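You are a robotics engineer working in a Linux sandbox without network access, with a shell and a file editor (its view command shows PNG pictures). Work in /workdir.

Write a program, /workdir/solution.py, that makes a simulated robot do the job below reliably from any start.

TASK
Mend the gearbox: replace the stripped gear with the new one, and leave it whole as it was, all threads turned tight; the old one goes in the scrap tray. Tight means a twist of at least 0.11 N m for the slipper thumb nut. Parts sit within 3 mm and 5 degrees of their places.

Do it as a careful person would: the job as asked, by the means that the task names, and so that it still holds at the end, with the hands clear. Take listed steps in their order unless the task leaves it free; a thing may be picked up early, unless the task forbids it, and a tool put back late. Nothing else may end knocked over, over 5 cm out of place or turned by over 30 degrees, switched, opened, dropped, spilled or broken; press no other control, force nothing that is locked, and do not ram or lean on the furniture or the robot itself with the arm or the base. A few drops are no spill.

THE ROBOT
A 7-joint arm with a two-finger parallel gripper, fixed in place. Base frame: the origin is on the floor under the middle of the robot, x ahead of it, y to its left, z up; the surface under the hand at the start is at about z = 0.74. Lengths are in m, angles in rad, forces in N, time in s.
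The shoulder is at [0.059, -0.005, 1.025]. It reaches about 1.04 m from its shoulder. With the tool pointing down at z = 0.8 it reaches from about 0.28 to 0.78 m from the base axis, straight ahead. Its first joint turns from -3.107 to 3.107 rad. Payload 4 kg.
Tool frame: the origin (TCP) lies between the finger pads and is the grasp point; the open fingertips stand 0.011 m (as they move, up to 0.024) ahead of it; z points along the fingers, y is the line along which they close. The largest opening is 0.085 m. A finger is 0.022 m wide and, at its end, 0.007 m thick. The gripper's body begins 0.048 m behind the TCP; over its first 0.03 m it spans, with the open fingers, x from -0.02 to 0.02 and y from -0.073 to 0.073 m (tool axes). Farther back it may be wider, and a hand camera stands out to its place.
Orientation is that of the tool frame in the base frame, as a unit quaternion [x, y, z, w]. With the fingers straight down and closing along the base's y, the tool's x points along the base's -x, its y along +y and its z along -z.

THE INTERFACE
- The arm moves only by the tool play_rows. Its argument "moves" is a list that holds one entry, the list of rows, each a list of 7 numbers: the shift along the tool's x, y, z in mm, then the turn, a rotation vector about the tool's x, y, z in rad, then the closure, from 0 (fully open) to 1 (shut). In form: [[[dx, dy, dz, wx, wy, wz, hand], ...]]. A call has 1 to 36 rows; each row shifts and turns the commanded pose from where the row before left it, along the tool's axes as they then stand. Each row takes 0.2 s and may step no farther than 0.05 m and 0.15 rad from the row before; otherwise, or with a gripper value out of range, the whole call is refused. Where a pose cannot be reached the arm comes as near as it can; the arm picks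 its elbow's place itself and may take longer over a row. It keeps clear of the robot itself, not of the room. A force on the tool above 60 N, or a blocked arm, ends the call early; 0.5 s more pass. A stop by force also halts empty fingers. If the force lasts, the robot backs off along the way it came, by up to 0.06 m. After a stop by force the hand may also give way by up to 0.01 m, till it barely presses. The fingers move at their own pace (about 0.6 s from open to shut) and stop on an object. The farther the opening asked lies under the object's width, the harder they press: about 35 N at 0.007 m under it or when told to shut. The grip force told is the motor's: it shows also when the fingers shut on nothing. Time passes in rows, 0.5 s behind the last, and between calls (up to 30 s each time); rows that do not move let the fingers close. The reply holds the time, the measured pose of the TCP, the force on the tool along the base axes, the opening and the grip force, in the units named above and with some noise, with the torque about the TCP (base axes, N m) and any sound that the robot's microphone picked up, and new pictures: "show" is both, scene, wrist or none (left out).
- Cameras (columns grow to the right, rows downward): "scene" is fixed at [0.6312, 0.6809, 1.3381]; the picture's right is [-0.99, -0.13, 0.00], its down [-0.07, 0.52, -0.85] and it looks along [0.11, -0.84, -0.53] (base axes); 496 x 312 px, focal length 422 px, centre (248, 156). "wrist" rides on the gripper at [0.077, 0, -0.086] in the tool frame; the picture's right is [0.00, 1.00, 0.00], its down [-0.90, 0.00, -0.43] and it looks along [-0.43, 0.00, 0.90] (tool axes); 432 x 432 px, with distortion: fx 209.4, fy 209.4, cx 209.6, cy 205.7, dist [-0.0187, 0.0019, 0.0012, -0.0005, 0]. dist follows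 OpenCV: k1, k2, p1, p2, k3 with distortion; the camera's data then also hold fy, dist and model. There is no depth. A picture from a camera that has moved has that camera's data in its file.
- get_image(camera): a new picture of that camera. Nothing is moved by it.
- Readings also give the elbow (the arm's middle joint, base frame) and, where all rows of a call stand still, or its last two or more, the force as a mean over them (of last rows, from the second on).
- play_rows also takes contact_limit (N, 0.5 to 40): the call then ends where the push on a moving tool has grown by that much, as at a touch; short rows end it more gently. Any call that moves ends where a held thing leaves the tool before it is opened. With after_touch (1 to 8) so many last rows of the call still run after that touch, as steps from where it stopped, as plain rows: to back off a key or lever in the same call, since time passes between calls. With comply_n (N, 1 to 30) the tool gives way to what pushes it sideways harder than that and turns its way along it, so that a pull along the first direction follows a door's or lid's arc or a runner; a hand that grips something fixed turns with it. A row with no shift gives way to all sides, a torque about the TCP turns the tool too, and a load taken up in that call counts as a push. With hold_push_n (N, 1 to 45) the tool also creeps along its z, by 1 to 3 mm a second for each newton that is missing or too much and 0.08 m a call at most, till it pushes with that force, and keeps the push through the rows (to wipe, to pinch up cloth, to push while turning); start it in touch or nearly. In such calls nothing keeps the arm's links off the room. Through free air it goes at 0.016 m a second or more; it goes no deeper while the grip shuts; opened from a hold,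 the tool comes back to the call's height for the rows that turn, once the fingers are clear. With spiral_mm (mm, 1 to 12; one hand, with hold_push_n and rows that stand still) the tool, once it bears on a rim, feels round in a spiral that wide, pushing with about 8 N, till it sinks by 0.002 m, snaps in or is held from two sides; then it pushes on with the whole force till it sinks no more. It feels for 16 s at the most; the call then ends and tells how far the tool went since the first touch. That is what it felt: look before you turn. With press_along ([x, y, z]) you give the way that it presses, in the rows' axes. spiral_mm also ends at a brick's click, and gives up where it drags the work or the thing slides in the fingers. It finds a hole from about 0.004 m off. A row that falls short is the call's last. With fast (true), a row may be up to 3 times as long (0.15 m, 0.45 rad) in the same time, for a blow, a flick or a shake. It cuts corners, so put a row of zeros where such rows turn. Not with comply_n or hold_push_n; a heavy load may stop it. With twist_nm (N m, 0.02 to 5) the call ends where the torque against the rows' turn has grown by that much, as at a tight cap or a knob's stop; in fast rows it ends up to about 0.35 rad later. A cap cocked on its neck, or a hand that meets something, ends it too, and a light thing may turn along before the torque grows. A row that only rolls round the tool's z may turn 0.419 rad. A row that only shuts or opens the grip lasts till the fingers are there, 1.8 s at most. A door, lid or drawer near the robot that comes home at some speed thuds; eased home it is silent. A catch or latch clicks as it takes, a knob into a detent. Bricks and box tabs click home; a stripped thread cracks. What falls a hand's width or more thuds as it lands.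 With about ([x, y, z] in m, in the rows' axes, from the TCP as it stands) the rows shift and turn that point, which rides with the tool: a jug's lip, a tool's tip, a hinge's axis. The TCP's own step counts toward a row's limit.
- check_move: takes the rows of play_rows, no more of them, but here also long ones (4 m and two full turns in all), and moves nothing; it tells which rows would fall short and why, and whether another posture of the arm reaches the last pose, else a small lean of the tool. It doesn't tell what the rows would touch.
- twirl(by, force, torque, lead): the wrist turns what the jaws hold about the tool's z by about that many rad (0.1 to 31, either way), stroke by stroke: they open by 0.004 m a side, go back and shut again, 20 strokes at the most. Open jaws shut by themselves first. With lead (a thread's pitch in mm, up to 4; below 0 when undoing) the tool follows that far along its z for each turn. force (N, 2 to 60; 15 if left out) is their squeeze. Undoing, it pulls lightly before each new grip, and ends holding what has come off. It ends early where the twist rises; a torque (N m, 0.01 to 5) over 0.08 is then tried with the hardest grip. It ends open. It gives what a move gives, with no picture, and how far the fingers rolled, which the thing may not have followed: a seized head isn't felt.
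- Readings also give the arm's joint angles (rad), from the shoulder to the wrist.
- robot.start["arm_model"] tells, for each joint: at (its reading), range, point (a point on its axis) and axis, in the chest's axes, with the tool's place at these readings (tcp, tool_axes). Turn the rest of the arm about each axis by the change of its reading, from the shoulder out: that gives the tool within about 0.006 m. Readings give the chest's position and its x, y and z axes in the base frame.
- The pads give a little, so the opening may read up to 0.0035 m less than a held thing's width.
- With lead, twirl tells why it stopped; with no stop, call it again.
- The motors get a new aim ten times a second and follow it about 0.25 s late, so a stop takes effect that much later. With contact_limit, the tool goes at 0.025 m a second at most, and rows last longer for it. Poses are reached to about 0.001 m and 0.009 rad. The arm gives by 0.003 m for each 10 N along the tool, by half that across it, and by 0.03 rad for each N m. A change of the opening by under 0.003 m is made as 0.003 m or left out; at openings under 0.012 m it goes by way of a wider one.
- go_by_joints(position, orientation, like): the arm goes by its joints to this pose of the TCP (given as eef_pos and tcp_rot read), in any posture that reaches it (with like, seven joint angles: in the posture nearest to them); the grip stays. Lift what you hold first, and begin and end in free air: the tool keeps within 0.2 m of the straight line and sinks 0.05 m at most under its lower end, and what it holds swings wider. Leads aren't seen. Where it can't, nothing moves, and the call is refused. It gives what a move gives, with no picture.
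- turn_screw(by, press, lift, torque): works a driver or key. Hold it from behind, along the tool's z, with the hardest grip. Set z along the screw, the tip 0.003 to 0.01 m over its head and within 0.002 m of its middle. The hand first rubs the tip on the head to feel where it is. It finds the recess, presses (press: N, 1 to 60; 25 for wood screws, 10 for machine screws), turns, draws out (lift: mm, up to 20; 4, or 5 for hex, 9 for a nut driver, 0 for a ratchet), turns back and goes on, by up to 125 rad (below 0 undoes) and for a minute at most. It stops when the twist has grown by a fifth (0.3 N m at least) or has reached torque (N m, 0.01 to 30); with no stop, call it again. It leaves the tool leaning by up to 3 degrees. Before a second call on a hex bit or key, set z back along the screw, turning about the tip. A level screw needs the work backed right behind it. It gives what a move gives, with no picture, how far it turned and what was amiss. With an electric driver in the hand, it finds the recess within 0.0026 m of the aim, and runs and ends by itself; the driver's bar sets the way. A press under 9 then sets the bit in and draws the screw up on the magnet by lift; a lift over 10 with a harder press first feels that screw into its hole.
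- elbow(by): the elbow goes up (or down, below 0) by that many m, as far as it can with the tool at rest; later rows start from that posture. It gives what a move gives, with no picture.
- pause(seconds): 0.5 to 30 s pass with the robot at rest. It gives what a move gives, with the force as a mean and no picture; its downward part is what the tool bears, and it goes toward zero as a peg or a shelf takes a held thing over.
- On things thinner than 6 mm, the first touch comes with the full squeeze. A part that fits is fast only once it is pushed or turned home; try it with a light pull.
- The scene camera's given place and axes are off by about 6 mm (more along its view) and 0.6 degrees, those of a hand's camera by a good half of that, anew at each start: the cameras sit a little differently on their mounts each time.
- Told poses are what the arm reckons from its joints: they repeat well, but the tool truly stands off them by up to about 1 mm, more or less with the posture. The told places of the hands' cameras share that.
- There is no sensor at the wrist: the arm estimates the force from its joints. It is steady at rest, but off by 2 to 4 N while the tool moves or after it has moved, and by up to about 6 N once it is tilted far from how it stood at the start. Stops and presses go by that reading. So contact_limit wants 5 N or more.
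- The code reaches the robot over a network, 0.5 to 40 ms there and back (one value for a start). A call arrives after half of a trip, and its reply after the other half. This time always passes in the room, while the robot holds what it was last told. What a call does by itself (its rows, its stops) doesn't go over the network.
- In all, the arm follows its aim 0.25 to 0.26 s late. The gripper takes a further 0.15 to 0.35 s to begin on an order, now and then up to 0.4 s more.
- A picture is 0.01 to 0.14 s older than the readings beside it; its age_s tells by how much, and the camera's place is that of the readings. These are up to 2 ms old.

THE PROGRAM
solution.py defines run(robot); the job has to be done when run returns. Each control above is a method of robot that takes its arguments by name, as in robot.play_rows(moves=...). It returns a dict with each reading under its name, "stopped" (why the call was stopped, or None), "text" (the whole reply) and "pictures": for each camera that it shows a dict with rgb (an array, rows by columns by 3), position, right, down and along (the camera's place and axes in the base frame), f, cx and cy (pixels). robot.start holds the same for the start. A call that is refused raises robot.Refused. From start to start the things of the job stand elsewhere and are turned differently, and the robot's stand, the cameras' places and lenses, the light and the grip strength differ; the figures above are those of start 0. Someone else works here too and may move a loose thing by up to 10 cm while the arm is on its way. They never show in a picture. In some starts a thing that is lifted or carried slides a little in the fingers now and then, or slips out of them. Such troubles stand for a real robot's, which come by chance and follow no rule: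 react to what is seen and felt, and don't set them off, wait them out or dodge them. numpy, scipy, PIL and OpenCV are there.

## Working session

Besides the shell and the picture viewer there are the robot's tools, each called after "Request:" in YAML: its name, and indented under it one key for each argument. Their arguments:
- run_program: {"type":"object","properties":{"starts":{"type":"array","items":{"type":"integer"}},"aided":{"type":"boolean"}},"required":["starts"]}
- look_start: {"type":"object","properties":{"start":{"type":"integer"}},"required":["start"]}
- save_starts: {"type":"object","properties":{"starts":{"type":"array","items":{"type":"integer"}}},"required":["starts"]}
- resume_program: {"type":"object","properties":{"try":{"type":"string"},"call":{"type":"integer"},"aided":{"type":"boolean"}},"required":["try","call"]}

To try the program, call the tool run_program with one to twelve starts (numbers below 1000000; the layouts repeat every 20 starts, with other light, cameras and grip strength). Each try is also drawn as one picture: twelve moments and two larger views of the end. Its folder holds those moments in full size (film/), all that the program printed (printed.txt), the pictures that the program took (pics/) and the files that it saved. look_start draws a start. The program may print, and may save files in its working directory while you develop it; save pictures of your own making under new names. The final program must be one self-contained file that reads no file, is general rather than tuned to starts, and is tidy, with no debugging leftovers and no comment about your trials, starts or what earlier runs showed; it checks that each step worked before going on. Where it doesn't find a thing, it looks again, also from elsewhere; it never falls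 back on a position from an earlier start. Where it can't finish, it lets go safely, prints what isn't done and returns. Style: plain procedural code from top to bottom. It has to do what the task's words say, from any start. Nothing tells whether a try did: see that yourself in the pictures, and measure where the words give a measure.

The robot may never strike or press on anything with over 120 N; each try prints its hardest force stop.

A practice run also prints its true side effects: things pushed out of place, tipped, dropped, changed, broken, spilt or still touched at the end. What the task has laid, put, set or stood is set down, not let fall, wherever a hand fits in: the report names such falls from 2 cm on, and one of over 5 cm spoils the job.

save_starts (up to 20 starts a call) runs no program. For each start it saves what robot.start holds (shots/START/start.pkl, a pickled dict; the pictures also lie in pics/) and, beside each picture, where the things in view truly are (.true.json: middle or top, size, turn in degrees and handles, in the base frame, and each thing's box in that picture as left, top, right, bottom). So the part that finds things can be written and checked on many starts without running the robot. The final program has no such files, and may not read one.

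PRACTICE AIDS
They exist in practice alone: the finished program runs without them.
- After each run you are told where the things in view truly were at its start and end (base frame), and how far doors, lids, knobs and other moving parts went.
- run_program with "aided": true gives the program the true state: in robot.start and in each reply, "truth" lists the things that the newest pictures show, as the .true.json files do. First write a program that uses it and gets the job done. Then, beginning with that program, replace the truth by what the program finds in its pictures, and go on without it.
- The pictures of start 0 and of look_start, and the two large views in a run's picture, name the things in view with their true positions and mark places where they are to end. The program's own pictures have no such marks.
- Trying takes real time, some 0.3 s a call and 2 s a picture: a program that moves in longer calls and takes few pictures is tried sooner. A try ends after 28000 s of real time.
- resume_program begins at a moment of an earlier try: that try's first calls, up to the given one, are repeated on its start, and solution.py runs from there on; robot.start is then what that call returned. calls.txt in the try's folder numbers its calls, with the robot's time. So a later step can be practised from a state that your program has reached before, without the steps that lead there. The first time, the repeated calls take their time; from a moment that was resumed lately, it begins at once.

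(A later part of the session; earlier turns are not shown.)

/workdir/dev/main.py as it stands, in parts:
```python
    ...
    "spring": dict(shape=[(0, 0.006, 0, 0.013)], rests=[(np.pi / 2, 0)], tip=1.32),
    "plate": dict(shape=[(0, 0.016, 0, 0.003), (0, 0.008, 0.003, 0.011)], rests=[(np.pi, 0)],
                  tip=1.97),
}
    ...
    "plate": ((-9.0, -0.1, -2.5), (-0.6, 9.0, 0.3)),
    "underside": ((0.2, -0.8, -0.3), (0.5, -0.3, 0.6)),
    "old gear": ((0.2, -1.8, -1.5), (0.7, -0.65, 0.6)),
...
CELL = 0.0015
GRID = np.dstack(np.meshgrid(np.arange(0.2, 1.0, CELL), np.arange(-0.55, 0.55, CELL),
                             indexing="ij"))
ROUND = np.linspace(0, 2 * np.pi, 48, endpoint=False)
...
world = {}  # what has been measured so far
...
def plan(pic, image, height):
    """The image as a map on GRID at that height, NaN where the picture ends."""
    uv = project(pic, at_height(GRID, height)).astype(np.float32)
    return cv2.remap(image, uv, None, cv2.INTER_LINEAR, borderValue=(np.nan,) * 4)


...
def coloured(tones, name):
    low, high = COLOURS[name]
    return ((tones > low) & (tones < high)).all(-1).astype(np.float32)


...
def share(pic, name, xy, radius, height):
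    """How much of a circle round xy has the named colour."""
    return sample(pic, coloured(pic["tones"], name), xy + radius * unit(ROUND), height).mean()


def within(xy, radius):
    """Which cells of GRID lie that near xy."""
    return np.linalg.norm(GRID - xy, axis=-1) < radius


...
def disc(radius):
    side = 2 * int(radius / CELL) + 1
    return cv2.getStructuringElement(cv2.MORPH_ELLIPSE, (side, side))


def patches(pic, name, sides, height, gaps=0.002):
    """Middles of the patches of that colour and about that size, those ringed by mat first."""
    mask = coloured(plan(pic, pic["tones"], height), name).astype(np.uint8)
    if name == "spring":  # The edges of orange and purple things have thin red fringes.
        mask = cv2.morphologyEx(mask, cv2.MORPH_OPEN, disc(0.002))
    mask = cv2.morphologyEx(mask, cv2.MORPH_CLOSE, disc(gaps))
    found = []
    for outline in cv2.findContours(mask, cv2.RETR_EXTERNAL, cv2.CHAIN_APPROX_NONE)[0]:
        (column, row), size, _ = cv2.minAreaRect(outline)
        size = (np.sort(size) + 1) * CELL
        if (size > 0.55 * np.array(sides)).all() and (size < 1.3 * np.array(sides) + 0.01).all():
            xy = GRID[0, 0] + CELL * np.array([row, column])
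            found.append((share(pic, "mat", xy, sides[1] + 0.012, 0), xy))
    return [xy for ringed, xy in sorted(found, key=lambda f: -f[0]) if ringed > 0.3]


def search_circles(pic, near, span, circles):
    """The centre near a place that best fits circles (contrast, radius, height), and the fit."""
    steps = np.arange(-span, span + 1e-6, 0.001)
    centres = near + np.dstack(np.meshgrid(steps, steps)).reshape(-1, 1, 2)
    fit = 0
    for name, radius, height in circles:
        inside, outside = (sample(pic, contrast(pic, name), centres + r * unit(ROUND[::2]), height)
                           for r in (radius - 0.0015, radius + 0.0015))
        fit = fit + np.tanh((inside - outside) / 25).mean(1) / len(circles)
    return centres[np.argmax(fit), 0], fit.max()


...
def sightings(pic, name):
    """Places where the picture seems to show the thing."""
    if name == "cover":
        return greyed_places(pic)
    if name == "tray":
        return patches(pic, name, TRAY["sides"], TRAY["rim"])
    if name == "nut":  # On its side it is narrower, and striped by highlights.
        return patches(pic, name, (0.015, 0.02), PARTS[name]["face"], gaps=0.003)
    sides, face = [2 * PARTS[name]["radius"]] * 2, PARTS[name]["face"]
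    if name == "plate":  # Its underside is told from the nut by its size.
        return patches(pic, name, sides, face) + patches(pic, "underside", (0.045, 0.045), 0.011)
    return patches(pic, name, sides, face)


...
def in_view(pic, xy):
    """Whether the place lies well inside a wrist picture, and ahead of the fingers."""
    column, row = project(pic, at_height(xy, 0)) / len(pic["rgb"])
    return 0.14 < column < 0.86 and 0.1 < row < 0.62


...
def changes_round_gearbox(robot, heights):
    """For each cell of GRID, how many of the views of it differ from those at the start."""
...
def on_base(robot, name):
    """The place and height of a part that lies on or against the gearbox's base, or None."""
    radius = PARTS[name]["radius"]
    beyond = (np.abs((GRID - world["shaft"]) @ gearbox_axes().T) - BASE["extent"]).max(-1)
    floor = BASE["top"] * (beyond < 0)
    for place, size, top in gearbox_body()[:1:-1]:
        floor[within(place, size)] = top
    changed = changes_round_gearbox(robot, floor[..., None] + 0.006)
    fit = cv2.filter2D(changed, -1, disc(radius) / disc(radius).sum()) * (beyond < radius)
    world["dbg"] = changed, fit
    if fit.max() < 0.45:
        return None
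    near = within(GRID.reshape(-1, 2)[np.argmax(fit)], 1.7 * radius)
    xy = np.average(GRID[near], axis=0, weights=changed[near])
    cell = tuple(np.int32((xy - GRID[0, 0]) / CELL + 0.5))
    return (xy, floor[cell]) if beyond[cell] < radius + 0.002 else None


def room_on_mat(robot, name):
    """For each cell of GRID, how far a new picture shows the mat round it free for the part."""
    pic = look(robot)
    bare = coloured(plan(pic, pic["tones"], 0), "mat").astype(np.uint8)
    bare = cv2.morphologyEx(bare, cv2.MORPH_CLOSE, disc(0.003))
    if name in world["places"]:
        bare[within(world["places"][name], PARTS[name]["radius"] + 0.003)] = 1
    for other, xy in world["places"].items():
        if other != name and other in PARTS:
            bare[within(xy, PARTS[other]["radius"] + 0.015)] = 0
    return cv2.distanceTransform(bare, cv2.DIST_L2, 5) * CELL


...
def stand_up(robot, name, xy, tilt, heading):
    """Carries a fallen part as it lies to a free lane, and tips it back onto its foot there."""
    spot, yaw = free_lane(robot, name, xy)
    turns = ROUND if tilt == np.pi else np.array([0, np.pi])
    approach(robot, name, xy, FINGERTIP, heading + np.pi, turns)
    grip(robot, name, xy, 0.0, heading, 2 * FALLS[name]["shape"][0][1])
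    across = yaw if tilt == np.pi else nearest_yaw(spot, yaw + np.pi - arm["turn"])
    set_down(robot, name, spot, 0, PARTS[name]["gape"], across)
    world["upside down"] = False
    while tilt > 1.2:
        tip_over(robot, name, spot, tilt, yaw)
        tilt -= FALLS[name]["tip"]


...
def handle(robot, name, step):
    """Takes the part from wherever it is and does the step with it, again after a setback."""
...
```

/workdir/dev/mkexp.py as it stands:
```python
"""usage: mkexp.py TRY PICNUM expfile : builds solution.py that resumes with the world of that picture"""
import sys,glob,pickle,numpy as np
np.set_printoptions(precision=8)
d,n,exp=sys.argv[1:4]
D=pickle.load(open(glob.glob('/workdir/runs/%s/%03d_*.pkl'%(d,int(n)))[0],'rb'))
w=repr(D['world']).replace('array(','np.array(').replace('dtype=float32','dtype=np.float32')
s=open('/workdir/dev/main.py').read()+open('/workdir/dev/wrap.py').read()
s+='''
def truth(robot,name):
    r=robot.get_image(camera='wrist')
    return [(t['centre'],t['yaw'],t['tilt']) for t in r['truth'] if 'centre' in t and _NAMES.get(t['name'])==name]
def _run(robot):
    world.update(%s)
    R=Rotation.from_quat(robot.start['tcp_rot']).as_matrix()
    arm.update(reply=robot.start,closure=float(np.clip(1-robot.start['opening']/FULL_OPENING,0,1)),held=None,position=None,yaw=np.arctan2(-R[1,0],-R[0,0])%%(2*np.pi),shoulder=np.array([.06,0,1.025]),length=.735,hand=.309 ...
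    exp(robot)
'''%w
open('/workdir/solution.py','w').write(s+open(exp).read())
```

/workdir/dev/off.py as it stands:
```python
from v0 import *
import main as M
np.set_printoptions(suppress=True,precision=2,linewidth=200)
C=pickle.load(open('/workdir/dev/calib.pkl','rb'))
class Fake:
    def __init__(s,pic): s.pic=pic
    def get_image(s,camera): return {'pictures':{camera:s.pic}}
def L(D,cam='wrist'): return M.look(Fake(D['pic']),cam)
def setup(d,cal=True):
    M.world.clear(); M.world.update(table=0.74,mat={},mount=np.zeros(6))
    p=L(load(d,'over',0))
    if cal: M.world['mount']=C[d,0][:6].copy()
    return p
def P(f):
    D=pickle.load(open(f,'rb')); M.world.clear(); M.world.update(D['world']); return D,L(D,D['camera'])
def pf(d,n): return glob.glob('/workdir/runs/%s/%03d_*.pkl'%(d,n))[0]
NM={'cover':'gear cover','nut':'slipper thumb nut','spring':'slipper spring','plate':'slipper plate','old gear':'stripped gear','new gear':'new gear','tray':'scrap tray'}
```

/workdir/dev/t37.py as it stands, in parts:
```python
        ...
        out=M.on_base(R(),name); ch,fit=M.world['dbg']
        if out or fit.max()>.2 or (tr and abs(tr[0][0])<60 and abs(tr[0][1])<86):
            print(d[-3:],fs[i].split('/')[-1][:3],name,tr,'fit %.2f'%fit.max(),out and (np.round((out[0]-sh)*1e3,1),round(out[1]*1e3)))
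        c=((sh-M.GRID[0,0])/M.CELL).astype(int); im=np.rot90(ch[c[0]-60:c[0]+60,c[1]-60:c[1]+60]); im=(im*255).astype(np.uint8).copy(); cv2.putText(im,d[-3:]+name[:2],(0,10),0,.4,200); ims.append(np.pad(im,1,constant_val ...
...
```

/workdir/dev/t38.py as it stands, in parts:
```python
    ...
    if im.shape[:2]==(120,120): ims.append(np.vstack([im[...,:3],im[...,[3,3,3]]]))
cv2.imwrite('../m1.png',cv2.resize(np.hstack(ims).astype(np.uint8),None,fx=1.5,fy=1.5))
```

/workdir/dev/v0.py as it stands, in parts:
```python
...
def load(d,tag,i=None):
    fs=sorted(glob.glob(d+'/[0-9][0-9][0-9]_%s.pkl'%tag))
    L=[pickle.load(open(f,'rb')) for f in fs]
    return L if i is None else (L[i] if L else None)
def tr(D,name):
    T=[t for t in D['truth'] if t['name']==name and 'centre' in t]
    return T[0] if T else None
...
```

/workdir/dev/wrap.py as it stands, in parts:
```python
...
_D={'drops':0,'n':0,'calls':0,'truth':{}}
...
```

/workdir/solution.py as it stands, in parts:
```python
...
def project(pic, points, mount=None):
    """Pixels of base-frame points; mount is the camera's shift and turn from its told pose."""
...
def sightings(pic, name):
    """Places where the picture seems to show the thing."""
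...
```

Request:
run_program:
  starts: [244,245,246,247,248,249,250,251,252,253,254,255]
  aided: true

```text
start 244: the program ran to its end; ended at 1366 s after 671 calls; force stops 0; side effects: none; picture: runs/044_start244/film.png
truly, at the start (base frame, m): new gear middle [0.725, 0.155, 0.761], turned -90.0 degrees; slipper plate middle [0.74, 0.0, 0.823], turned -90.0 degrees; slipper thumb nut middle [0.74, 0.0, 0.847], turned -90.0 degrees; gear cover middle [0.74, -0.008, 0.828], turned -90.0 degrees; stripped gear middle [0.74, 0.0, 0.815], turned -90.0 degrees; scrap tray top [0.73, -0.185, 0.744], turned -90.0 degrees
truly, at the end (base frame, m): slipper plate middle [0.62, -0.15, 0.745], turned -39.0 degrees; slipper spring middle [0.641, 0.108, 0.746], turned -134.0 degrees; slipper thumb nut middle [0.632, -0.081, 0.745], turned -37.0 degrees; gear cover middle [0.606, 0.011, 0.767], turned -90.0 degrees; stripped gear middle [0.74, 0.0, 0.815], turned -90.0 degrees; scrap tray top [0.73, -0.185, 0.744], turned -90.0 degrees; scrap tray middle [0.73, -0.185, 0.754], turned -90.0 degrees; leaflet middle [1.001, -0.056, 0.873], turned -102.0 degrees
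nut: DROP (84, 17) ([-79, -38, 5], 180)
spring: DROP (138, 28) ([-133, -74, 6], 180)
spring: DROP (199, 41) ([-130, 155, 6], 90)
spring: DROP (357, 73) ([-143, -56, 6], 90)
plate: DROP (499, 99) ([-57, -22, 9], 15)
plate: the fingers didn't get hold of it
plate: the fingers can't get round it
plate: DROP (631, 121) ([-67, -27, 5], 0)

start 245: the program ran to its end; ended at 2086 s after 1215 calls; force stops 0; side effects: none; picture: runs/044_start245/film.png
truly, at the start (base frame, m): new gear middle [0.625, 0.105, 0.761], turned -90.0 degrees; slipper plate middle [0.64, -0.05, 0.823], turned -90.0 degrees; slipper thumb nut middle [0.64, -0.05, 0.847], turned -90.0 degrees; gear cover middle [0.64, -0.058, 0.828], turned -90.0 degrees; stripped gear middle [0.64, -0.05, 0.815], turned -90.0 degrees; scrap tray top [0.63, -0.235, 0.744], turned -90.0 degrees; scrap tray middle [0.63, -0.235, 0.754], turned -90.0 degrees
truly, at the end (base frame, m): new gear middle [0.625, 0.105, 0.761], turned -90.0 degrees; slipper plate middle [0.528, -0.063, 0.75], turned -125.0 degrees; slipper spring middle [0.533, -0.131, 0.746], turned -53.0 degrees; slipper thumb nut middle [0.549, 0.053, 0.745], turned 36.0 degrees; gear cover middle [0.502, -0.041, 0.767], turned -87.0 degrees; stripped gear middle [0.64, -0.05, 0.815], turned -90.0 degrees; scrap tray top [0.63, -0.235, 0.744], turned -90.0 degrees; scrap tray middle [0.63, -0.235, 0.754], turned -90.0 degrees
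nut: DROP (84, 17) ([-28, -28, 11], 0)
spring: DROP (159, 27) ([-98, 12, 6], 0)
spring: the fingers can't get round it
spring: DROP (268, 51) ([-157, -90, 6], 90)
spring: it isn't in the fingers
spring: it isn't in the fingers
spring: it isn't in the fingers
spring: DROP (471, 97) ([-65, 143, 6], 90)
spring: it isn't in the fingers
plate: DROP (645, 131) ([-68, 23, 6], 180)
plate: it isn't in the fingers
plate: DROP (766, 156) ([-112, -14, 10], 132)
plate: the plate wasn't found
plate: the plate wasn't found
plate: the plate wasn't found
plate: the plate wasn't found
plate: the plate wasn't found
FAIL plate ([-112, -14, 10], 132)

start 246: the program ran to its end; ended at 1524 s after 784 calls; force stops 0; side effects: none; picture: runs/044_start246/film.png
truly, at the start (base frame, m): new gear middle [0.575, 0.205, 0.761], turned -90.0 degrees; slipper plate middle [0.59, 0.05, 0.823], turned -90.0 degrees; slipper thumb nut middle [0.59, 0.05, 0.847], turned -90.0 degrees; gear cover middle [0.59, 0.042, 0.828], turned -90.0 degrees; stripped gear middle [0.59, 0.05, 0.815], turned -90.0 degrees; scrap tray top [0.58, -0.135, 0.744], turned -90.0 degrees; scrap tray middle [0.58, -0.135, 0.754], turned -90.0 degrees
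truly, at the end (base frame, m): 
nut: DROP (84, 17) ([-140, 26, 5], 180)
spring: DROP (137, 28) None
spring: DROP (291, 57) None
spring: it isn't in the fingers
spring: the fingers can't get round it
spring: it isn't in the fingers
spring: DROP (472, 93) None
plate: DROP (638, 119) None
plate: it isn't in the fingers

start 247: the program ran to its end; ended at 1189 s after 592 calls; force stops 0; side effects: none; picture: runs/044_start247/film.png
truly, at the start (base frame, m): new gear middle [0.675, 0.155, 0.761], turned -90.0 degrees; slipper plate middle [0.69, 0.0, 0.823], turned -90.0 degrees; slipper thumb nut middle [0.69, 0.0, 0.847], turned -90.0 degrees; gear cover middle [0.69, -0.008, 0.828], turned -90.0 degrees; stripped gear middle [0.69, 0.0, 0.815], turned -90.0 degrees; scrap tray top [0.68, -0.185, 0.744], turned -90.0 degrees; scrap tray middle [0.68, -0.185, 0.754], turned -90.0 degrees
truly, at the end (base frame, m): new gear middle [0.675, 0.155, 0.761], turned -90.0 degrees; slipper plate middle [0.517, 0.065, 0.745], turned -129.0 degrees; slipper spring middle [0.581, 0.081, 0.746], turned 108.0 degrees; slipper thumb nut middle [0.586, -0.116, 0.745], turned -2.0 degrees; gear cover middle [0.556, -0.037, 0.767], turned -87.0 degrees; stripped gear middle [0.69, 0.0, 0.815], turned -90.0 degrees; scrap tray top [0.68, -0.185, 0.744], turned -90.0 degrees; scrap tray middle [0.68, -0.185, 0.754], turned -90.0 degrees; leaflet middle [0.866, 0.111, 0.873], turned -86.0 degrees
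nut: DROP (82, 17) ([-89, -50, 5], 180)
spring: DROP (136, 28) ([-164, -127, 6], 90)
spring: DROP (282, 56) ([-118, 7, 6], 0)
spring: DROP (347, 70) ([-118, 196, 6], 90)
plate: DROP (448, 87) ([-91, -32, 5], 0)
plate: it isn't in the fingers
plate: DROP (552, 111) ([-78, 28, 5], 0)

start 248: the program ran to its end; ended at 1667 s after 848 calls; force stops 0; side effects: scrap tray tipped; scrap tray was pushed out of place; picture: runs/044_start248/film.png
truly, at the start (base frame, m): new gear middle [0.725, 0.205, 0.761], turned -90.0 degrees; slipper plate middle [0.74, 0.05, 0.823], turned -90.0 degrees; slipper thumb nut middle [0.74, 0.05, 0.847], turned -90.0 degrees; gear cover middle [0.74, 0.042, 0.828], turned -90.0 degrees; stripped gear middle [0.74, 0.05, 0.815], turned -90.0 degrees; scrap tray top [0.635, 0.083, 0.744], turned -84.0 degrees
truly, at the end (base frame, m): new gear middle [0.725, 0.205, 0.761], turned -90.0 degrees; slipper plate middle [0.71, 0.161, 0.746], turned 71.0 degrees; slipper spring middle [0.526, 0.089, 0.746], turned 36.0 degrees; slipper thumb nut middle [0.531, 0.029, 0.745], turned -166.0 degrees; gear cover middle [0.584, -0.059, 0.767], turned -90.0 degrees; stripped gear middle [0.74, 0.05, 0.815], turned -92.0 degrees; scrap tray top [0.676, 0.094, 0.774], turned -113.0 degrees; scrap tray middle [0.67, 0.097, 0.781], turned -113.0 degrees; leaflet middle [0.933, -0.026, 0.873], turned -99.0 degrees
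nut: DROP (80, 16) ([-35, 52, 16], 90)
nut: the fingers can't get round it
spring: DROP (226, 38) ([-139, -69, 6], 90)
spring: the fingers didn't get hold of it
spring: DROP (396, 73) ([71, -37, 6], 90)
spring: DROP (542, 101) ([-122, -88, 6], 90)
spring: the fingers didn't get hold of it
plate: DROP (720, 138) ([-30, 110, 6], 180)
plate: the fingers can't get round it
plate: it isn't in the fingers
plate: the fingers can't get round it
plate: the fingers can't get round it
plate: the fingers can't get round it
FAIL plate ([-30, 110, 6], 180)

start 249: the program ran to its end; ended at 1444 s after 723 calls; force stops 0; side effects: none; picture: runs/044_start249/film.png
truly, at the start (base frame, m): new gear middle [0.725, 0.105, 0.761], turned -90.0 degrees; slipper plate middle [0.74, -0.05, 0.823], turned -90.0 degrees; slipper spring middle [0.74, -0.05, 0.835], turned -90.0 degrees; slipper thumb nut middle [0.74, -0.05, 0.847], turned -90.0 degrees; gear cover middle [0.74, -0.058, 0.828], turned -90.0 degrees; stripped gear middle [0.74, -0.05, 0.815], turned -90.0 degrees; scrap tray top [0.73, -0.235, 0.744], turned -90.0 degrees
truly, at the end (base frame, m): new gear middle [0.725, 0.105, 0.761], turned -90.0 degrees; slipper plate middle [0.643, 0.1, 0.745], turned -165.0 degrees; slipper thumb nut middle [0.632, 0.031, 0.745], turned 43.0 degrees; gear cover middle [0.601, -0.079, 0.767], turned -94.0 degrees; stripped gear middle [0.74, -0.05, 0.815], turned -90.0 degrees; scrap tray top [0.73, -0.235, 0.744], turned -90.0 degrees; leaflet middle [0.97, 0.008, 0.873], turned -69.0 degrees; scrap tray middle [0.73, -0.235, 0.754], turned -90.0 degrees
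nut: DROP (84, 17) ([-111, 25, 5], 180)
spring: DROP (138, 28) ([-121, -75, 6], 90)
spring: DROP (284, 56) ([-67, 181, 6], 90)
spring: DROP (431, 84) ([-82, -22, 6], 90)
plate: DROP (564, 108) ([-97, -22, 16], 59)
plate: the fingers didn't get hold of it
plate: DROP (683, 133) ([-107, 15, 5], 0)

start 250: the program ran to its end; ended at 1835 s after 922 calls; force stops 0; side effects: none; picture: runs/044_start250/film.png
truly, at the start (base frame, m): new gear middle [0.575, 0.155, 0.761], turned -90.0 degrees; slipper plate middle [0.59, 0.0, 0.823], turned -90.0 degrees; slipper thumb nut middle [0.59, 0.0, 0.847], turned -90.0 degrees; gear cover middle [0.59, -0.008, 0.828], turned -90.0 degrees; stripped gear middle [0.59, 0.0, 0.815], turned -90.0 degrees; scrap tray top [0.58, -0.185, 0.744], turned -90.0 degrees; scrap tray middle [0.58, -0.185, 0.754], turned -90.0 degrees
truly, at the end (base frame, m): new gear middle [0.575, 0.155, 0.761], turned -90.0 degrees; slipper plate middle [0.419, -0.048, 0.745], turned -80.0 degrees; slipper thumb nut middle [0.481, -0.08, 0.745], turned -105.0 degrees; gear cover middle [0.454, 0.041, 0.767], turned -98.0 degrees; stripped gear middle [0.59, 0.0, 0.815], turned -90.0 degrees; scrap tray middle [0.58, -0.185, 0.754], turned -90.0 degrees; leaflet middle [0.797, -0.091, 0.873], turned -75.0 degrees
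nut: DROP (90, 17) ([-220, 168, 10], 90)
spring: DROP (194, 36) ([-62, 76, 6], 90)
spring: it isn't in the fingers
spring: it isn't in the fingers
spring: DROP (424, 87) ([-66, 40, 6], 90)
spring: the fingers can't get round it
spring: the fingers didn't get hold of it
spring: DROP (606, 127) ([-59, 7, 6], 90)
spring: it isn't in the fingers
plate: DROP (725, 150) ([-107, 16, 8], 161)
plate: the fingers can't get round it
plate: DROP (879, 181) ([-99, 6, 5], 0)

start 251: the program ran to its end; ended at 1613 s after 929 calls; force stops 0; side effects: none; picture: runs/044_start251/film.png
truly, at the start (base frame, m): new gear middle [0.575, 0.055, 0.761], turned -90.0 degrees; slipper plate middle [0.59, -0.1, 0.823], turned -90.0 degrees; slipper thumb nut middle [0.59, -0.1, 0.847], turned -90.0 degrees; gear cover middle [0.59, -0.108, 0.828], turned -90.0 degrees; stripped gear middle [0.59, -0.1, 0.815], turned -90.0 degrees; scrap tray top [0.58, -0.285, 0.744], turned -90.0 degrees; scrap tray middle [0.58, -0.285, 0.754], turned -90.0 degrees
truly, at the end (base frame, m): new gear middle [0.575, 0.055, 0.761], turned -90.0 degrees; slipper plate middle [0.481, -0.149, 0.754], turned -136.0 degrees; slipper spring middle [0.475, -0.027, 0.746], turned 10.0 degrees; slipper thumb nut middle [0.458, -0.221, 0.745], turned -135.0 degrees; gear cover middle [0.456, -0.13, 0.767], turned -91.0 degrees; stripped gear middle [0.59, -0.1, 0.815], turned -90.0 degrees; scrap tray top [0.58, -0.285, 0.744], turned -90.0 degrees; scrap tray middle [0.58, -0.285, 0.754], turned -90.0 degrees
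nut: DROP (84, 17) ([-100, -85, 5], 0)
spring: DROP (138, 28) ([-62, 4, 6], 90)
spring: DROP (245, 48) ([-20, 40, 64], 90)
spring: the fingers can't get round it
spring: DROP (398, 72) ([-94, -10, 6], 90)
spring: the fingers can't get round it
plate: DROP (538, 101) ([-109, -48, 14], 107)
plate: the plate wasn't found
plate: the plate wasn't found
plate: the plate wasn't found
plate: the plate wasn't found
plate: the plate wasn't found
FAIL plate ([-109, -48, 14], 107)

start 252: the program ran to its end; ended at 2105 s after 1161 calls; force stops 0; side effects: none; picture: runs/044_start252/film.png
truly, at the start (base frame, m): new gear middle [0.675, 0.155, 0.761], turned -90.0 degrees; slipper plate middle [0.69, 0.0, 0.823], turned -90.0 degrees; slipper thumb nut middle [0.69, 0.0, 0.847], turned -90.0 degrees; gear cover middle [0.69, -0.008, 0.828], turned -90.0 degrees; stripped gear middle [0.69, 0.0, 0.815], turned -90.0 degrees; scrap tray top [0.68, -0.185, 0.744], turned -90.0 degrees
truly, at the end (base frame, m): new gear middle [0.675, 0.155, 0.761], turned -90.0 degrees; slipper plate middle [0.59, 0.033, 0.749], turned 34.0 degrees; slipper spring middle [0.518, -0.04, 0.746], turned -110.0 degrees; slipper thumb nut middle [0.574, -0.069, 0.745], turned 164.0 degrees; gear cover middle [0.55, 0.039, 0.767], turned -95.0 degrees; stripped gear middle [0.69, 0.0, 0.815], turned -90.0 degrees; scrap tray top [0.68, -0.185, 0.744], turned -90.0 degrees; scrap tray middle [0.68, -0.185, 0.754], turned -90.0 degrees
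nut: DROP (84, 17) ([-86, -67, 5], 0)
spring: DROP (136, 28) ([-40, 90, 6], 90)
spring: DROP (278, 55) ([-90, -28, 6], 90)
spring: DROP (420, 81) ([-100, 24, 6], 90)
plate: DROP (560, 107) ([-73, 26, 5], 0)
plate: DROP (623, 120) ([-100, 33, 9], 133)
plate: the plate wasn't found
plate: the plate wasn't found
plate: the plate wasn't found
plate: the plate wasn't found
plate: the plate wasn't found
FAIL plate ([-100, 33, 9], 133)

start 253: the program ran to its end; ended at 1973 s after 989 calls; force stops 0; side effects: none; picture: runs/044_start253/film.png
truly, at the start (base frame, m): new gear middle [0.575, 0.205, 0.761], turned -90.0 degrees; slipper plate middle [0.59, 0.05, 0.823], turned -90.0 degrees; slipper thumb nut middle [0.59, 0.05, 0.847], turned -90.0 degrees; gear cover middle [0.59, 0.042, 0.828], turned -90.0 degrees; stripped gear middle [0.59, 0.05, 0.815], turned -90.0 degrees; scrap tray top [0.58, -0.135, 0.744], turned -90.0 degrees; scrap tray middle [0.58, -0.135, 0.754], turned -90.0 degrees; leaflet middle [0.789, -0.069, 0.873], turned -97.0 degrees
truly, at the end (base frame, m): 
nut: DROP (84, 17) ([-57, -80, 5], 180)
nut: it isn't in the fingers
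nut: it isn't in the fingers
nut: it isn't in the fingers
spring: DROP (364, 73) ([-165, 41, 6], 0)
spring: it isn't in the fingers
spring: the fingers can't get round it
spring: it isn't in the fingers
spring: the fingers didn't get hold of it
spring: DROP (625, 126) ([-116, -70, 6], 90)
spring: the fingers can't get round it
spring: DROP (773, 157) ([-82, -12, 6], 90)
spring: it isn't in the fingers

start 254: the program ran to its end; ended at 1484 s after 744 calls; force stops 1, the hardest at 60 N; side effects: none; picture: runs/044_start254/film.png
truly, at the start (base frame, m): new gear middle [0.675, 0.205, 0.761], turned -90.0 degrees; slipper plate middle [0.69, 0.05, 0.823], turned -90.0 degrees; slipper thumb nut middle [0.69, 0.05, 0.847], turned -90.0 degrees; gear cover middle [0.69, 0.042, 0.828], turned -90.0 degrees; stripped gear middle [0.69, 0.05, 0.815], turned -90.0 degrees; scrap tray top [0.776, 0.179, 0.744], turned 100.0 degrees
truly, at the end (base frame, m): new gear middle [0.675, 0.205, 0.761], turned -90.0 degrees; slipper plate middle [0.592, -0.103, 0.745], turned -33.0 degrees; slipper spring middle [0.526, 0.015, 0.746], turned -134.0 degrees; slipper thumb nut middle [0.582, -0.031, 0.745], turned 16.0 degrees; gear cover middle [0.563, 0.09, 0.767], turned -92.0 degrees; stripped gear middle [0.69, 0.05, 0.815], turned -90.0 degrees; scrap tray top [0.776, 0.179, 0.744], turned 100.0 degrees; scrap tray middle [0.776, 0.179, 0.754], turned 100.0 degrees; leaflet middle [0.991, -0.024, 0.873], turned -87.0 degrees
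nut: DROP (80, 16) ([-131, -7, 5], 180)
spring: DROP (132, 27) ([-145, 85, 6], 90)
spring: the fingers didn't get hold of it
spring: DROP (306, 63) ([-231, -57, 6], 90)
spring: DROP (414, 82) ([-128, -146, 6], 90)
plate: DROP (520, 101) ([-179, -26, 7], 168)
plate: it isn't in the fingers
plate: DROP (636, 128) ([-269, 55, 6], 180)

start 255: the program ran to its end; ended at 1654 s after 966 calls; force stops 0; side effects: none; picture: runs/044_start255/film.png
truly, at the start (base frame, m): new gear middle [0.675, 0.205, 0.761], turned -90.0 degrees; slipper plate middle [0.69, 0.05, 0.823], turned -90.0 degrees; slipper thumb nut middle [0.69, 0.05, 0.847], turned -90.0 degrees; gear cover middle [0.69, 0.042, 0.828], turned -90.0 degrees; stripped gear middle [0.69, 0.05, 0.815], turned -90.0 degrees; scrap tray top [0.68, -0.135, 0.744], turned -90.0 degrees
truly, at the end (base frame, m): new gear middle [0.675, 0.205, 0.761], turned -90.0 degrees; slipper plate middle [0.59, 0.059, 0.749], turned -69.0 degrees; slipper spring middle [0.582, 0.152, 0.746], turned -19.0 degrees; slipper thumb nut middle [0.583, -0.035, 0.745], turned 38.0 degrees; gear cover middle [0.552, 0.053, 0.767], turned -86.0 degrees; stripped gear middle [0.69, 0.05, 0.815], turned -90.0 degrees; scrap tray top [0.68, -0.135, 0.744], turned -90.0 degrees; scrap tray middle [0.68, -0.135, 0.754], turned -90.0 degrees
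nut: DROP (84, 17) ([-83, 20, 10], 90)
spring: DROP (222, 43) ([-58, -115, 6], 90)
spring: DROP (363, 70) ([-98, -20, 6], 90)
spring: DROP (509, 97) ([-26, -35, 12], 0)
plate: DROP (584, 107) ([-100, 9, 9], 134)
plate: the plate wasn't found
plate: the plate wasn't found
plate: the plate wasn't found
plate: the plate wasn't found
plate: the plate wasn't found
FAIL plate ([-100, 9, 9], 134)
```

```bash
cd /workdir/dev; cp main_v4.py ../solution.py
```

```text
(no output)
```

```bash
cd /workdir/dev; cmp ../solution.py main_v4.py && echo "solution = v4"; cat > t42.py <<'E'
from off import *
import cv2,sys,os
rows=[]
for d,n0 in (('044_start245',156),('044_start251',101),('044_start252',120),('044_start255',107)):
    ims=[]
    for f in sorted(glob.glob('../runs/%s/*.pkl'%d)):
        n=int(os.path.basename(f)[:3])
        if n<n0+5 or 'scene' in f: continue
        D,pic=P(f)
        t=[t for t in D['truth'] or [] if t['name']==NM['plate'] and 'centre' in t]
        if D['camera']!='wrist' or not t or not M.in_view(pic,np.array(t[0]['centre'][:2])): continue
        u,v=M.project(pic,np.array(t[0]['centre'])).astype(int)
        im=np.pad(pic['rgb'][...,::-1],((50,50),(50,50),(0,0)))[v:v+100,u:u+100].astype(np.uint8)
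        im=cv2.resize(im,None,fx=2,fy=2,interpolation=cv2.INTER_CUBIC)
        s=[x for x in M.sightings(pic,'plate') if np.linalg.norm(x-t[0]['centre'][:2])<.02]
        cv2.putText(im,'%d %s %d'%(n,f.split('_')[2][:7],len(s)),(2,12),0,.45,(0,255,255)); ims.append(im)
        if len(ims)==6: break
    rows.append(np.hstack(ims+[ims[0]*0]*(6-len(ims))))
cv2.imwrite('../m1.png',np.vstack(rows))
E
python3 t42.py; cd ../runs; for d in 245 251 252 255; do grep "resting_pose plate" 044_start$d/log.txt | tail -2 | cut -c1-130; done; echo; grep -B3 -A2 "60 N\|force on the tool is\|above" 044_start254/log.txt | cut -c1-260 | head -12; echo; grep -n "!!\|DROP\|on_base (" 044_start248/log.txt | cut -c1-130
```

```text
solution = v4
    resting_pose plate {'xy': [573.6, -25.8], 'foot': 0.0, 'tilt': 180.0, 'heading': 7.5, 'fit': 503.9}
    resting_pose plate {'xy': [722.6, -59.4], 'foot': 0.0, 'tilt': 0.0, 'heading': 7.5, 'fit': 153.4}

    lower 0.1
#565 play_rows pick_up>stand_up>grip>set_opening  t 1153.0 p [0.5122, 0.0253, 0.7645] F [0.1, 0.3, 0.4] Tz 0.14 o 0.0308 g 31.6 
   ahead -0.19 turn -112.5
#569 play_rows pick_up>stand_up>set_down>touch_down>move {'contact_limit': 6} t 1164.4 p [0.4375, 0.0254, 0.7658] F [0.4, 0.8, 3.0] Tz 0.02 o 0.0109 g 32.3 ['stops so far: 1, the hardest at 60 N', 'stopped in row 14: the force on the tool passed its limit at 6
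   !! #569 check_hold it isn't in the fingers [0.4375, 0.0254, 0.7658] 0.0109 32.3 stopped in row 14: the force on the tool passed its limit at 60 N (the readings are from after the stop); the commanded pose is now the measured one []
#570 play_rows on_gearbox>travel>regain_pose  t 1168.1 p [0.4362, 0.0253, 0.8891] F [-0.8, 1.3, -1.1] Tz 0.09 o 0.0109 g 31.7 ['stops so far: 1, the hardest at 60 N']
#571 go_by_joints on_gearbox>travel>regain_pose>go_by_joints  t 1169.9 p [0.4361, 0.0253, 0.8892] F [0.2, 0.9, -1.5] Tz 0.18 o 0.0109 g 31.5 ['stops so far: 1, the hardest at 60 N']
#572 play_rows on_gearbox>travel>move  t 1171.1 p [0.4363, 0.0255, 0.8903] F [0.0, 0.3, -1.0] Tz 0.13 o 0.0109 g 31.5 ['stops so far: 1, the hardest at 60 N']
#573 play_rows on_gearbox>travel>move  t 1173.6 p [0.6902, 0.0506, 0.8905] F [-1.2, 0.8, 0.0] Tz 0.31 o 0.0109 g 32.0 ['stops so far: 1, the hardest at 60 N']
#574 play_rows on_gearbox>travel>move  t 1174.7 p [0.6901, 0.0507, 0.8906] F [-1.2, 1.0, 0.0] Tz 0.31 o 0.0109 g 32.1 ['stops so far: 1, the hardest at 60 N']
#575 play_rows on_gearbox>set_opening  t 1176.3 p [0.6901, 0.0506, 0.8906] F [-1.3, 1.0, 0.1] Tz 0.31 o 0.0504 g 0.2 ['heard: thud', 'stops so far: 1, the hardest at 60 N']
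#576 pic 114 wrist on_gearbox_plate ['plate [0.635, 0.154, 0.745] 118.0 0']

56:   DROP nut ([-35, 52, 16], 90)
65:    on_base (array([-33.7,  52. ]), np.float64(0.006))
74:   !! #104 clear_base the fingers can't get round it [0.6936, 0.1332, 0.8127] 0.0335 0.1 None []
83:    on_base (array([-33.8,  52.6]), np.float64(0.006))
154:   DROP spring ([-139, -69, 6], 90)
242:   !! #362 grip the fingers didn't get hold of it [0.5258, 0.0881, 0.7672] 0.0284 0.1 None []
261:   DROP spring ([71, -37, 6], 90)
351:   DROP spring ([-122, -88, 6], 90)
380:   !! #592 grip the fingers didn't get hold of it [0.6214, -0.0303, 0.7641] 0.0275 0.1 None []
460:   DROP plate ([-30, 110, 6], 180)
469:    on_base (array([-63.8,  49.4]), np.float64(0.0))
477:   !! #745 clear_base the fingers can't get round it [0.6534, 0.1163, 0.8099] 0.0443 0.0 None []
486:    on_base (array([-62.3,  71.5]), np.float64(0.0))
497:   !! #772 check_hold it isn't in the fingers [0.6519, 0.1413, 0.8085] 0.0184 37.0 None []
506:    on_base (array([-48.1,  45.4]), np.float64(0.0))
514:   !! #797 clear_base the fingers can't get round it [0.668, 0.1218, 0.8055] 0.0443 0.0 None []
523:    on_base (array([-49.4,  59.6]), np.float64(0.0))
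531:   !! #822 clear_base the fingers can't get round it [0.6565, 0.1184, 0.8058] 0.0443 0.0 None []
540:    on_base (array([-49.3,  83.4]), np.float64(0.0))
548:   !! #847 clear_base the fingers can't get round it [0.6944, 0.1685, 0.8058] 0.0443 0.0 None []
549:   !! #847 handle no success with the plate in 6 tries [0.6944, 0.1685, 0.8058] 0.0443 0.0 None []
```

View /workdir/m1.png

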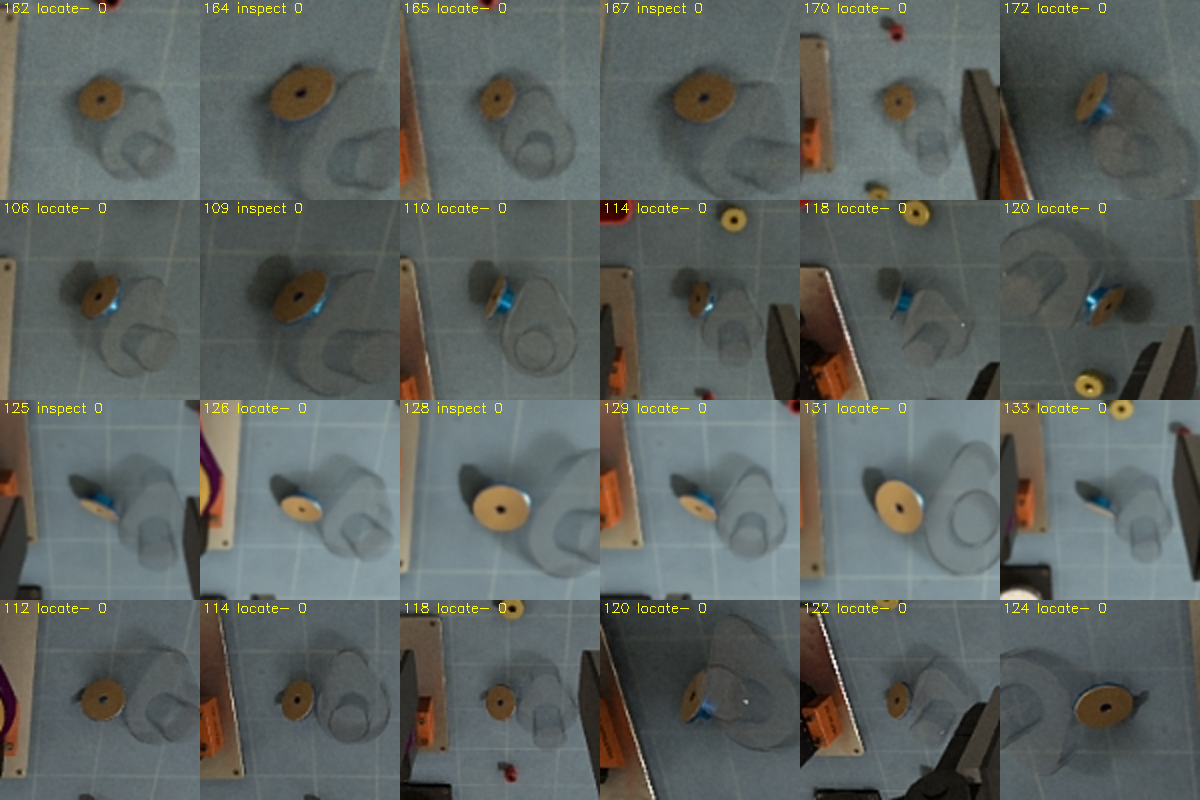

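```bash
cd /workdir/dev; python3 - <<'E'
s=open('main.py').read()
def rep(a,b):
    global s
    assert s.count(a)==1,(a,s.count(a))
    s=s.replace(a,b)
def between(a,b,new):
    global s
    i=s.index(a); j=s.index(b,i); s=s[:i]+new+s[j:]
between("def patches(","def search_circles",'''def blobs(mask, sides):
    """Yields the middles of the blobs of about that size in a map on GRID."""
    for outline in cv2.findContours(mask, cv2.RETR_EXTERNAL, cv2.CHAIN_APPROX_NONE)[0]:
        (column, row), size, _ = cv2.minAreaRect(outline)
        size = (np.sort(size) + 1) * CELL
        if (size > 0.55 * np.array(sides)).all() and (size < 1.3 * np.array(sides) + 0.01).all():
            yield GRID[0, 0] + CELL * np.array([row, column])


def patches(pic, name, sides, height, gaps=0.002):
    """Middles of the patches of that colour and about that size, those ringed by mat first."""
    mask = coloured(plan(pic, pic["tones"], height), name).astype(np.uint8)
    if name == "spring":  # The edges of orange and purple things have thin red fringes.
        mask = cv2.morphologyEx(mask, cv2.MORPH_OPEN, disc(0.002))
    mask = cv2.morphologyEx(mask, cv2.MORPH_CLOSE, disc(gaps))
    found = [(share(pic, "mat", xy, sides[1] + 0.012, 0), xy) for xy in blobs(mask, sides)]
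    return [xy for ringed, xy in sorted(found, key=lambda f: -f[0]) if ringed > 0.3]


''')
between('''    changed = changes_round_gearbox(robot, floor''','''def room_on_mat''','''    changed = np.uint8(changes_round_gearbox(robot, floor[..., None] + 0.006) > 0.5)
    world["dbg"] = changed, changed
    for xy in blobs(cv2.morphologyEx(changed, cv2.MORPH_OPEN, disc(0.002)), [2 * radius] * 2):
        cell = tuple(np.int32((xy - GRID[0, 0]) / CELL + 0.5))
        if beyond[cell] < radius + 0.002:
            return xy, floor[cell]
    return None


''')
open('main.py','w').write(s)
t=open('t37.py').read().replace("if out or fit.max()>.2 or (tr and abs(tr[0][0])<60 and abs(tr[0][1])<86):","if out or (tr and abs(tr[0][0])<56 and abs(tr[0][1])<82):").replace("'fit %.2f'%fit.max(),","")
open('t37.py','w').write(t)
E
for r in 042 043 044; do python3 t37.py $r | sed 's/array//'; done; grep -o "^#[0-9]* pic\|tray \[[^]]*\] [-0-9.]* [0-9]*" ../runs/044_start248/log.txt | grep -B1 tray | grep -v "^--" | paste - - | head -6
cat > t43.py <<'E'
from off import *
import os
for d,n0 in (('044_start245',156),('044_start251',101),('044_start252',120),('044_start255',107),('043_start242',64),('042_start223',42)):
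    T=[]
    for f in sorted(glob.glob('../runs/%s/*_plate.pkl'%d))[:400]:
        n=int(os.path.basename(f)[:3])
        if not n0+5<=n<n0+30: continue
        D,pic=P(f); t=[t for t in D['truth'] or [] if t['name']==NM['plate'] and 'centre' in t]
        if D['camera']!='wrist' or not t or t[0]['tilt']<100 or not M.in_view(pic,np.array(t[0]['centre'][:2])): continue
        u,v=M.project(pic,np.array(t[0]['centre'])).astype(int); x=pic['tones'][v-12:v+13,u-12:u+13].reshape(-1,3); x=x[x[:,0]>.22]
        if len(x)>30: T.append(np.median(x,0))
    print(d,len(T),np.min(T,0),np.median(T,0),np.max(T,0))
E
python3 t43.py
```

```text
220 018 nut ([-45, 84, 8], 159) (([-43.9,  84.4]), 0)
223 023 nut ([-58, -24, 5], 180) (([-57.5, -25. ]), 0)
223 033 spring ([-32, -30, 12], 0) (([-30.5, -28.8]), 6)
225 018 nut ([-38, -16, 16], 90) (([-36.2, -15. ]), 6)
228 017 nut ([-37, -8, 11], 180) (([-36.9,  -6.7]), 6)
231 018 nut ([-35, 39, 33], 0) (([-31.3,  38.6]), 28)
231 023 nut ([-34, 40, 33], 0) (([-32.9,  39.1]), 28)
231 028 nut ([-35, 41, 33], 0) (([-32.9,  39.1]), 28)
231 033 nut ([-34, 41, 33], 0) (([-31.9,  40.3]), 28)
232 043 spring ([-40, -12, 12], 0) (([-39.5,  -9.4]), 6)
232 067 plate ([-56, -2, 6], 180) (([-57.9,  -0. ]), 0)
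237 074 spring ([-41, -6, 12], 90) (([-41. ,  -5.2]), 6)
238 054 plate [] (([-59. ,  28.4]), 0)
238 078 spring ([-18, -5, 84], 180) None
240 047 plate ([-39, -21, 11], 0) (([-38.9, -19.4]), 6)
242 088 spring ([-34, -23, 12], 180) (([-33. , -22.7]), 6)
243 056 plate ([-63, 26, 6], 180) (([-63.4,  27.9]), 0)
243 137 spring ([-6, -14, 84], 0) None
244 100 plate ([-57, -22, 9], 15) (([-54.2, -27.1]), 0)
244 105 plate ([-55, -24, 10], 16) (([-53.6, -28. ]), 0)
245 018 nut ([-28, -28, 11], 0) (([-25.5, -26.6]), 6)
248 017 nut ([-35, 52, 16], 90) None
250 141 spring ([-55, 1, 6], 0) None
251 049 spring ([-20, 40, 64], 90) (([-15.7,  36.7]), 56)
253 018 nut ([-57, -80, 5], 180) (([-57.9, -80. ]), 0)
255 098 spring ([-26, -35, 12], 0) (([-22.1, -35. ]), 6)
#2 pic	tray [0.635, 0.083, 0.754] -84.0 0
#111 pic	tray [0.634, 0.083, 0.754] -84.0 0
#137 pic	tray [0.633, 0.082, 0.754] -84.0 0
#752 pic	tray [0.639, 0.087, 0.754] -90.0 0
#779 pic	tray [0.7, 0.047, 0.812] -121.0 61
#781 pic	tray [0.694, 0.054, 0.81] -136.0 56
044_start245 11 [ 0.31 -0.52 -0.59] [ 0.36 -0.48 -0.48] [ 0.37 -0.36 -0.34]
044_start251 6 [ 0.27 -0.53 -0.82] [ 0.35 -0.43 -0.7 ] [ 0.37 -0.32 -0.56]
044_start252 13 [ 0.26 -0.5  -0.21] [ 0.34 -0.46 -0.17] [ 0.35 -0.28 -0.11]
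044_start255 8 [ 0.31 -0.54 -0.6 ] [ 0.37 -0.49 -0.57] [ 0.39 -0.4  -0.49]
043_start242 9 [ 0.28 -0.51  0.26] [ 0.31 -0.41  0.31] [ 0.34 -0.32  0.45]
042_start223 13 [ 0.3  -0.53 -0.06] [ 0.34 -0.51  0.04] [ 0.35 -0.37  0.16]
```

```bash
cd /workdir/dev; python3 - <<'E'
s=open('main.py').read()
def rep(a,b):
    global s
    assert s.count(a)==1,(a,s.count(a))
    s=s.replace(a,b)
def between(a,b,new):
    global s
    i=s.index(a); j=s.index(b,i); s=s[:i]+new+s[j:]
between('''    changed = np.uint8(changes_round_gearbox(''','''def room_on_mat''','''    changed = changes_round_gearbox(robot, floor[..., None] + 0.006)
    world["dbg"] = changed, changed
    mask = cv2.morphologyEx(np.uint8(changed > 0.5), cv2.MORPH_OPEN, disc(0.002))
    for middle in blobs(mask, (1.5 * radius, 2 * radius)):
        xy = np.average(GRID, axis=(0, 1), weights=changed * within(middle, 1.7 * radius))
        cell = tuple(np.int32((xy - GRID[0, 0]) / CELL + 0.5))
        if beyond[cell] < radius + 0.002:
            return xy, floor[cell]
    return None


''')
rep('''        xy = np.average(GRID, axis=(0, 1), weights=changed * within(middle, 1.7 * radius))
''','''        near = within(middle, 1.7 * radius)
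        xy = np.average(GRID[near], axis=0, weights=changed[near])
''')
rep('''"underside": ((0.2, -0.8, -0.3), (0.5, -0.3, 0.6)),''','''"underside": ((0.24, -0.65, -0.95), (0.5, -0.26, 0.6)),''')
rep('''    if name == "plate":  # Its underside is told from the nut by its size.
        return patches(pic, name, sides, face) + patches(pic, "underside", (0.045, 0.045), 0.011)
''','''    if name == "plate":  # Its underside is told from the nut by its length.
        return patches(pic, name, sides, face) + patches(pic, "underside", (0.026, 0.045), 0.011)
''')
rep('''    "plate": dict(shape=[(0, 0.016, 0, 0.003), (0, 0.008, 0.003, 0.011)], rests=[(np.pi, 0)],
                  tip=1.97),''','''    "plate": dict(shape=[(0, 0.016, 0, 0.003), (0, 0.008, 0.003, 0.011)],
                  rests=[(np.pi, 0), (2.33, 0)], tip=1.97),''')
rep('''    turns = ROUND if tilt == np.pi else np.array([0, np.pi])''','''    turns = ROUND if tilt > 2.2 else np.array([0, np.pi])''')
open('main.py','w').write(s)
m=open('mkexp.py').read()
m=m.replace("    world.update(%s)\n","    world.update(%s); world['sides']=_pk.load(open('/workdir/runs/%s/sides.pk','rb'))\n").replace("'''%w","'''%(w,d)")
open('mkexp.py','w').write(m)
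E
python3 t37.py 044 | sed 's/array//'; cat > t41.py <<'E'
from off import *
import cv2,collections,os
for d,n0 in (('044_start245',156),('044_start251',101),('044_start252',120),('044_start255',107),('043_start242',64),('042_start223',42),('043_start241',53),('044_start250',150),('044_start254',101)):
    n=hit=0; fp=collections.Counter()
    for f in sorted(glob.glob('../runs/%s/*_plate.pkl'%d)):
        k=int(os.path.basename(f)[:3])
        if not n0+5<=k<n0+36: continue
        D,pic=P(f); T={t['name']:t for t in D['truth'] or [] if 'centre' in t}; t=T.get(NM['plate'])
        if D['held']: continue
        s=M.sightings(pic,'plate')
        for x in s:
            e,nm=min((np.linalg.norm(x-q['centre'][:2]),q['name']) for q in T.values()) if T else (1,'')
            if nm!=NM['plate'] or e>.03: fp[D['camera'][0]+':'+(nm[-5:] if e<.02 else str(np.round((x-M.world['shaft'])*20).astype(int)*50))]+=1
        if not t or t['tilt']<100 or D['camera']!='wrist' or not M.in_view(pic,np.array(t['centre'][:2])): continue
        n+=1; hit+=min([np.linalg.norm(x-t['centre'][:2]) for x in s]+[1])<.014
    print(d,n,hit,dict(fp))
E
python3 t41.py; cat > e12.py <<'E'
def exp(robot):
    globals()['TRIES']=5
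    try: handle(robot,'plate',park)
    except Setback as e: print(e)
    print(truth(robot,'plate'),truth(robot,'cover'),_D['calls'])
E
python3 mkexp.py 044_start255 107 e12.py
```

```text
244 100 plate ([-57, -22, 9], 15) (([-55.7, -23.4]), 0)
244 105 plate ([-55, -24, 10], 16) (([-54.2, -25. ]), 0)
245 018 nut ([-28, -28, 11], 0) (([-26.1, -27.1]), 6)
248 017 nut ([-35, 52, 16], 90) (([-36.5,  52.4]), 6)
248 139 plate ([-30, 110, 6], 180) (([-59.8,   4.8]), 0)
250 141 spring ([-55, 1, 6], 0) (([-54.8,   1.5]), 0)
251 049 spring ([-20, 40, 64], 90) (([-16.8,  36.7]), 56)
253 018 nut ([-57, -80, 5], 180) (([-57.8, -80. ]), 0)
255 098 spring ([-26, -35, 12], 0) (([-23.6, -34.7]), 6)
044_start245 14 11 {'s:[ 50 -50]': 10, 'w:[-50 -50]': 4, 'w:[50  0]': 6, 'w:[-50  50]': 4, 'w:[-50   0]': 2, 'w:[  0 -50]': 2, 'w:[200   0]': 1, 'w:[0 0]': 1, 's:[-400  150]': 3, 's:[ 250 -250]': 1, 'w:[50 50]': 1, 'w:[-400   50]': 1, 'w:[ 50 -50]': 1}
044_start251 14 4 {'w:[0 0]': 1, 'w:[-50 -50]': 5, 'w:[50 50]': 2, 'w:[-50  50]': 5, 'w:[100  50]': 1, 'w:[-50   0]': 4, 'w:[100 -50]': 1, 's:[  50 -100]': 1, 's:[   0 -100]': 1, 's:[200   0]': 1, 'w:[  0 -50]': 1, 'w:[50  0]': 2, 'w:[ 50 -50]': 1}
044_start252 19 14 {'w:[50 50]': 3, 'w:[50  0]': 4, 's:[-50  50]': 8, 's:[ 50 -50]': 9, 'w:[-50 -50]': 2, 'w:[-50  50]': 7, 'w:[200 100]': 2, 'w:[0 0]': 2, 'w:[100   0]': 1, 'w:[  0 -50]': 1}
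044_start255 14 11 {'s:[  50 -100]': 12, 'w:[-50 -50]': 4, 'w:[-400 -200]': 1, 'w:[-50  50]': 2, 'w:[100 -50]': 1, 'w:[50 50]': 2, 'w:[-50   0]': 2, 's:[50 50]': 1, 'w:[  0 -50]': 1}
043_start242 9 9 {'s:[  0 -50]': 1, 'w:[-50  50]': 2, 'w:[  0 -50]': 2}
042_start223 17 17 {'w:[  0 -50]': 2, 's:[ 50 -50]': 3, 'w:[-50  50]': 14, 'w:[-50 -50]': 5, 'w:[50  0]': 5, 'w:[-50   0]': 1, 'w:[ 50 -50]': 1}
043_start241 7 7 {'w:[250 -50]': 1, 's:[50 50]': 1, 's:[-50  50]': 1, 'w:[-50 -50]': 2, 'w:[-50  50]': 1, 'w:[-400  450]': 1, 'w:[-50   0]': 1, 'w:[  0 -50]': 1}
044_start250 18 18 {'s:[-50  50]': 1, 'w:[  0 -50]': 5, 'w:[50  0]': 1, 'w:[-50 -50]': 3, 'w:[-50  50]': 7, 'w:[150 -50]': 5, 'w:[ 50 -50]': 1, 'w:[-50   0]': 2, 'w:[   0 -100]': 1, 'w:[50 50]': 1}
044_start254 8 8 {'w:[0 0]': 2, 'w:[50 50]': 7, 'w:[250   0]': 3, 's:[-50  50]': 3, 's:[ 50 -50]': 3, 's:[-400 -100]': 1, 'w:[-50  50]': 7, 'w:[-400  350]': 1, 'w:[-400  150]': 1, 'w:[  0 -50]': 4, 'w:[50  0]': 4, 's:[-400 -150]': 1, 'w:[ 50 -50]': 1, 'w:[-50 -50]': 1}
```

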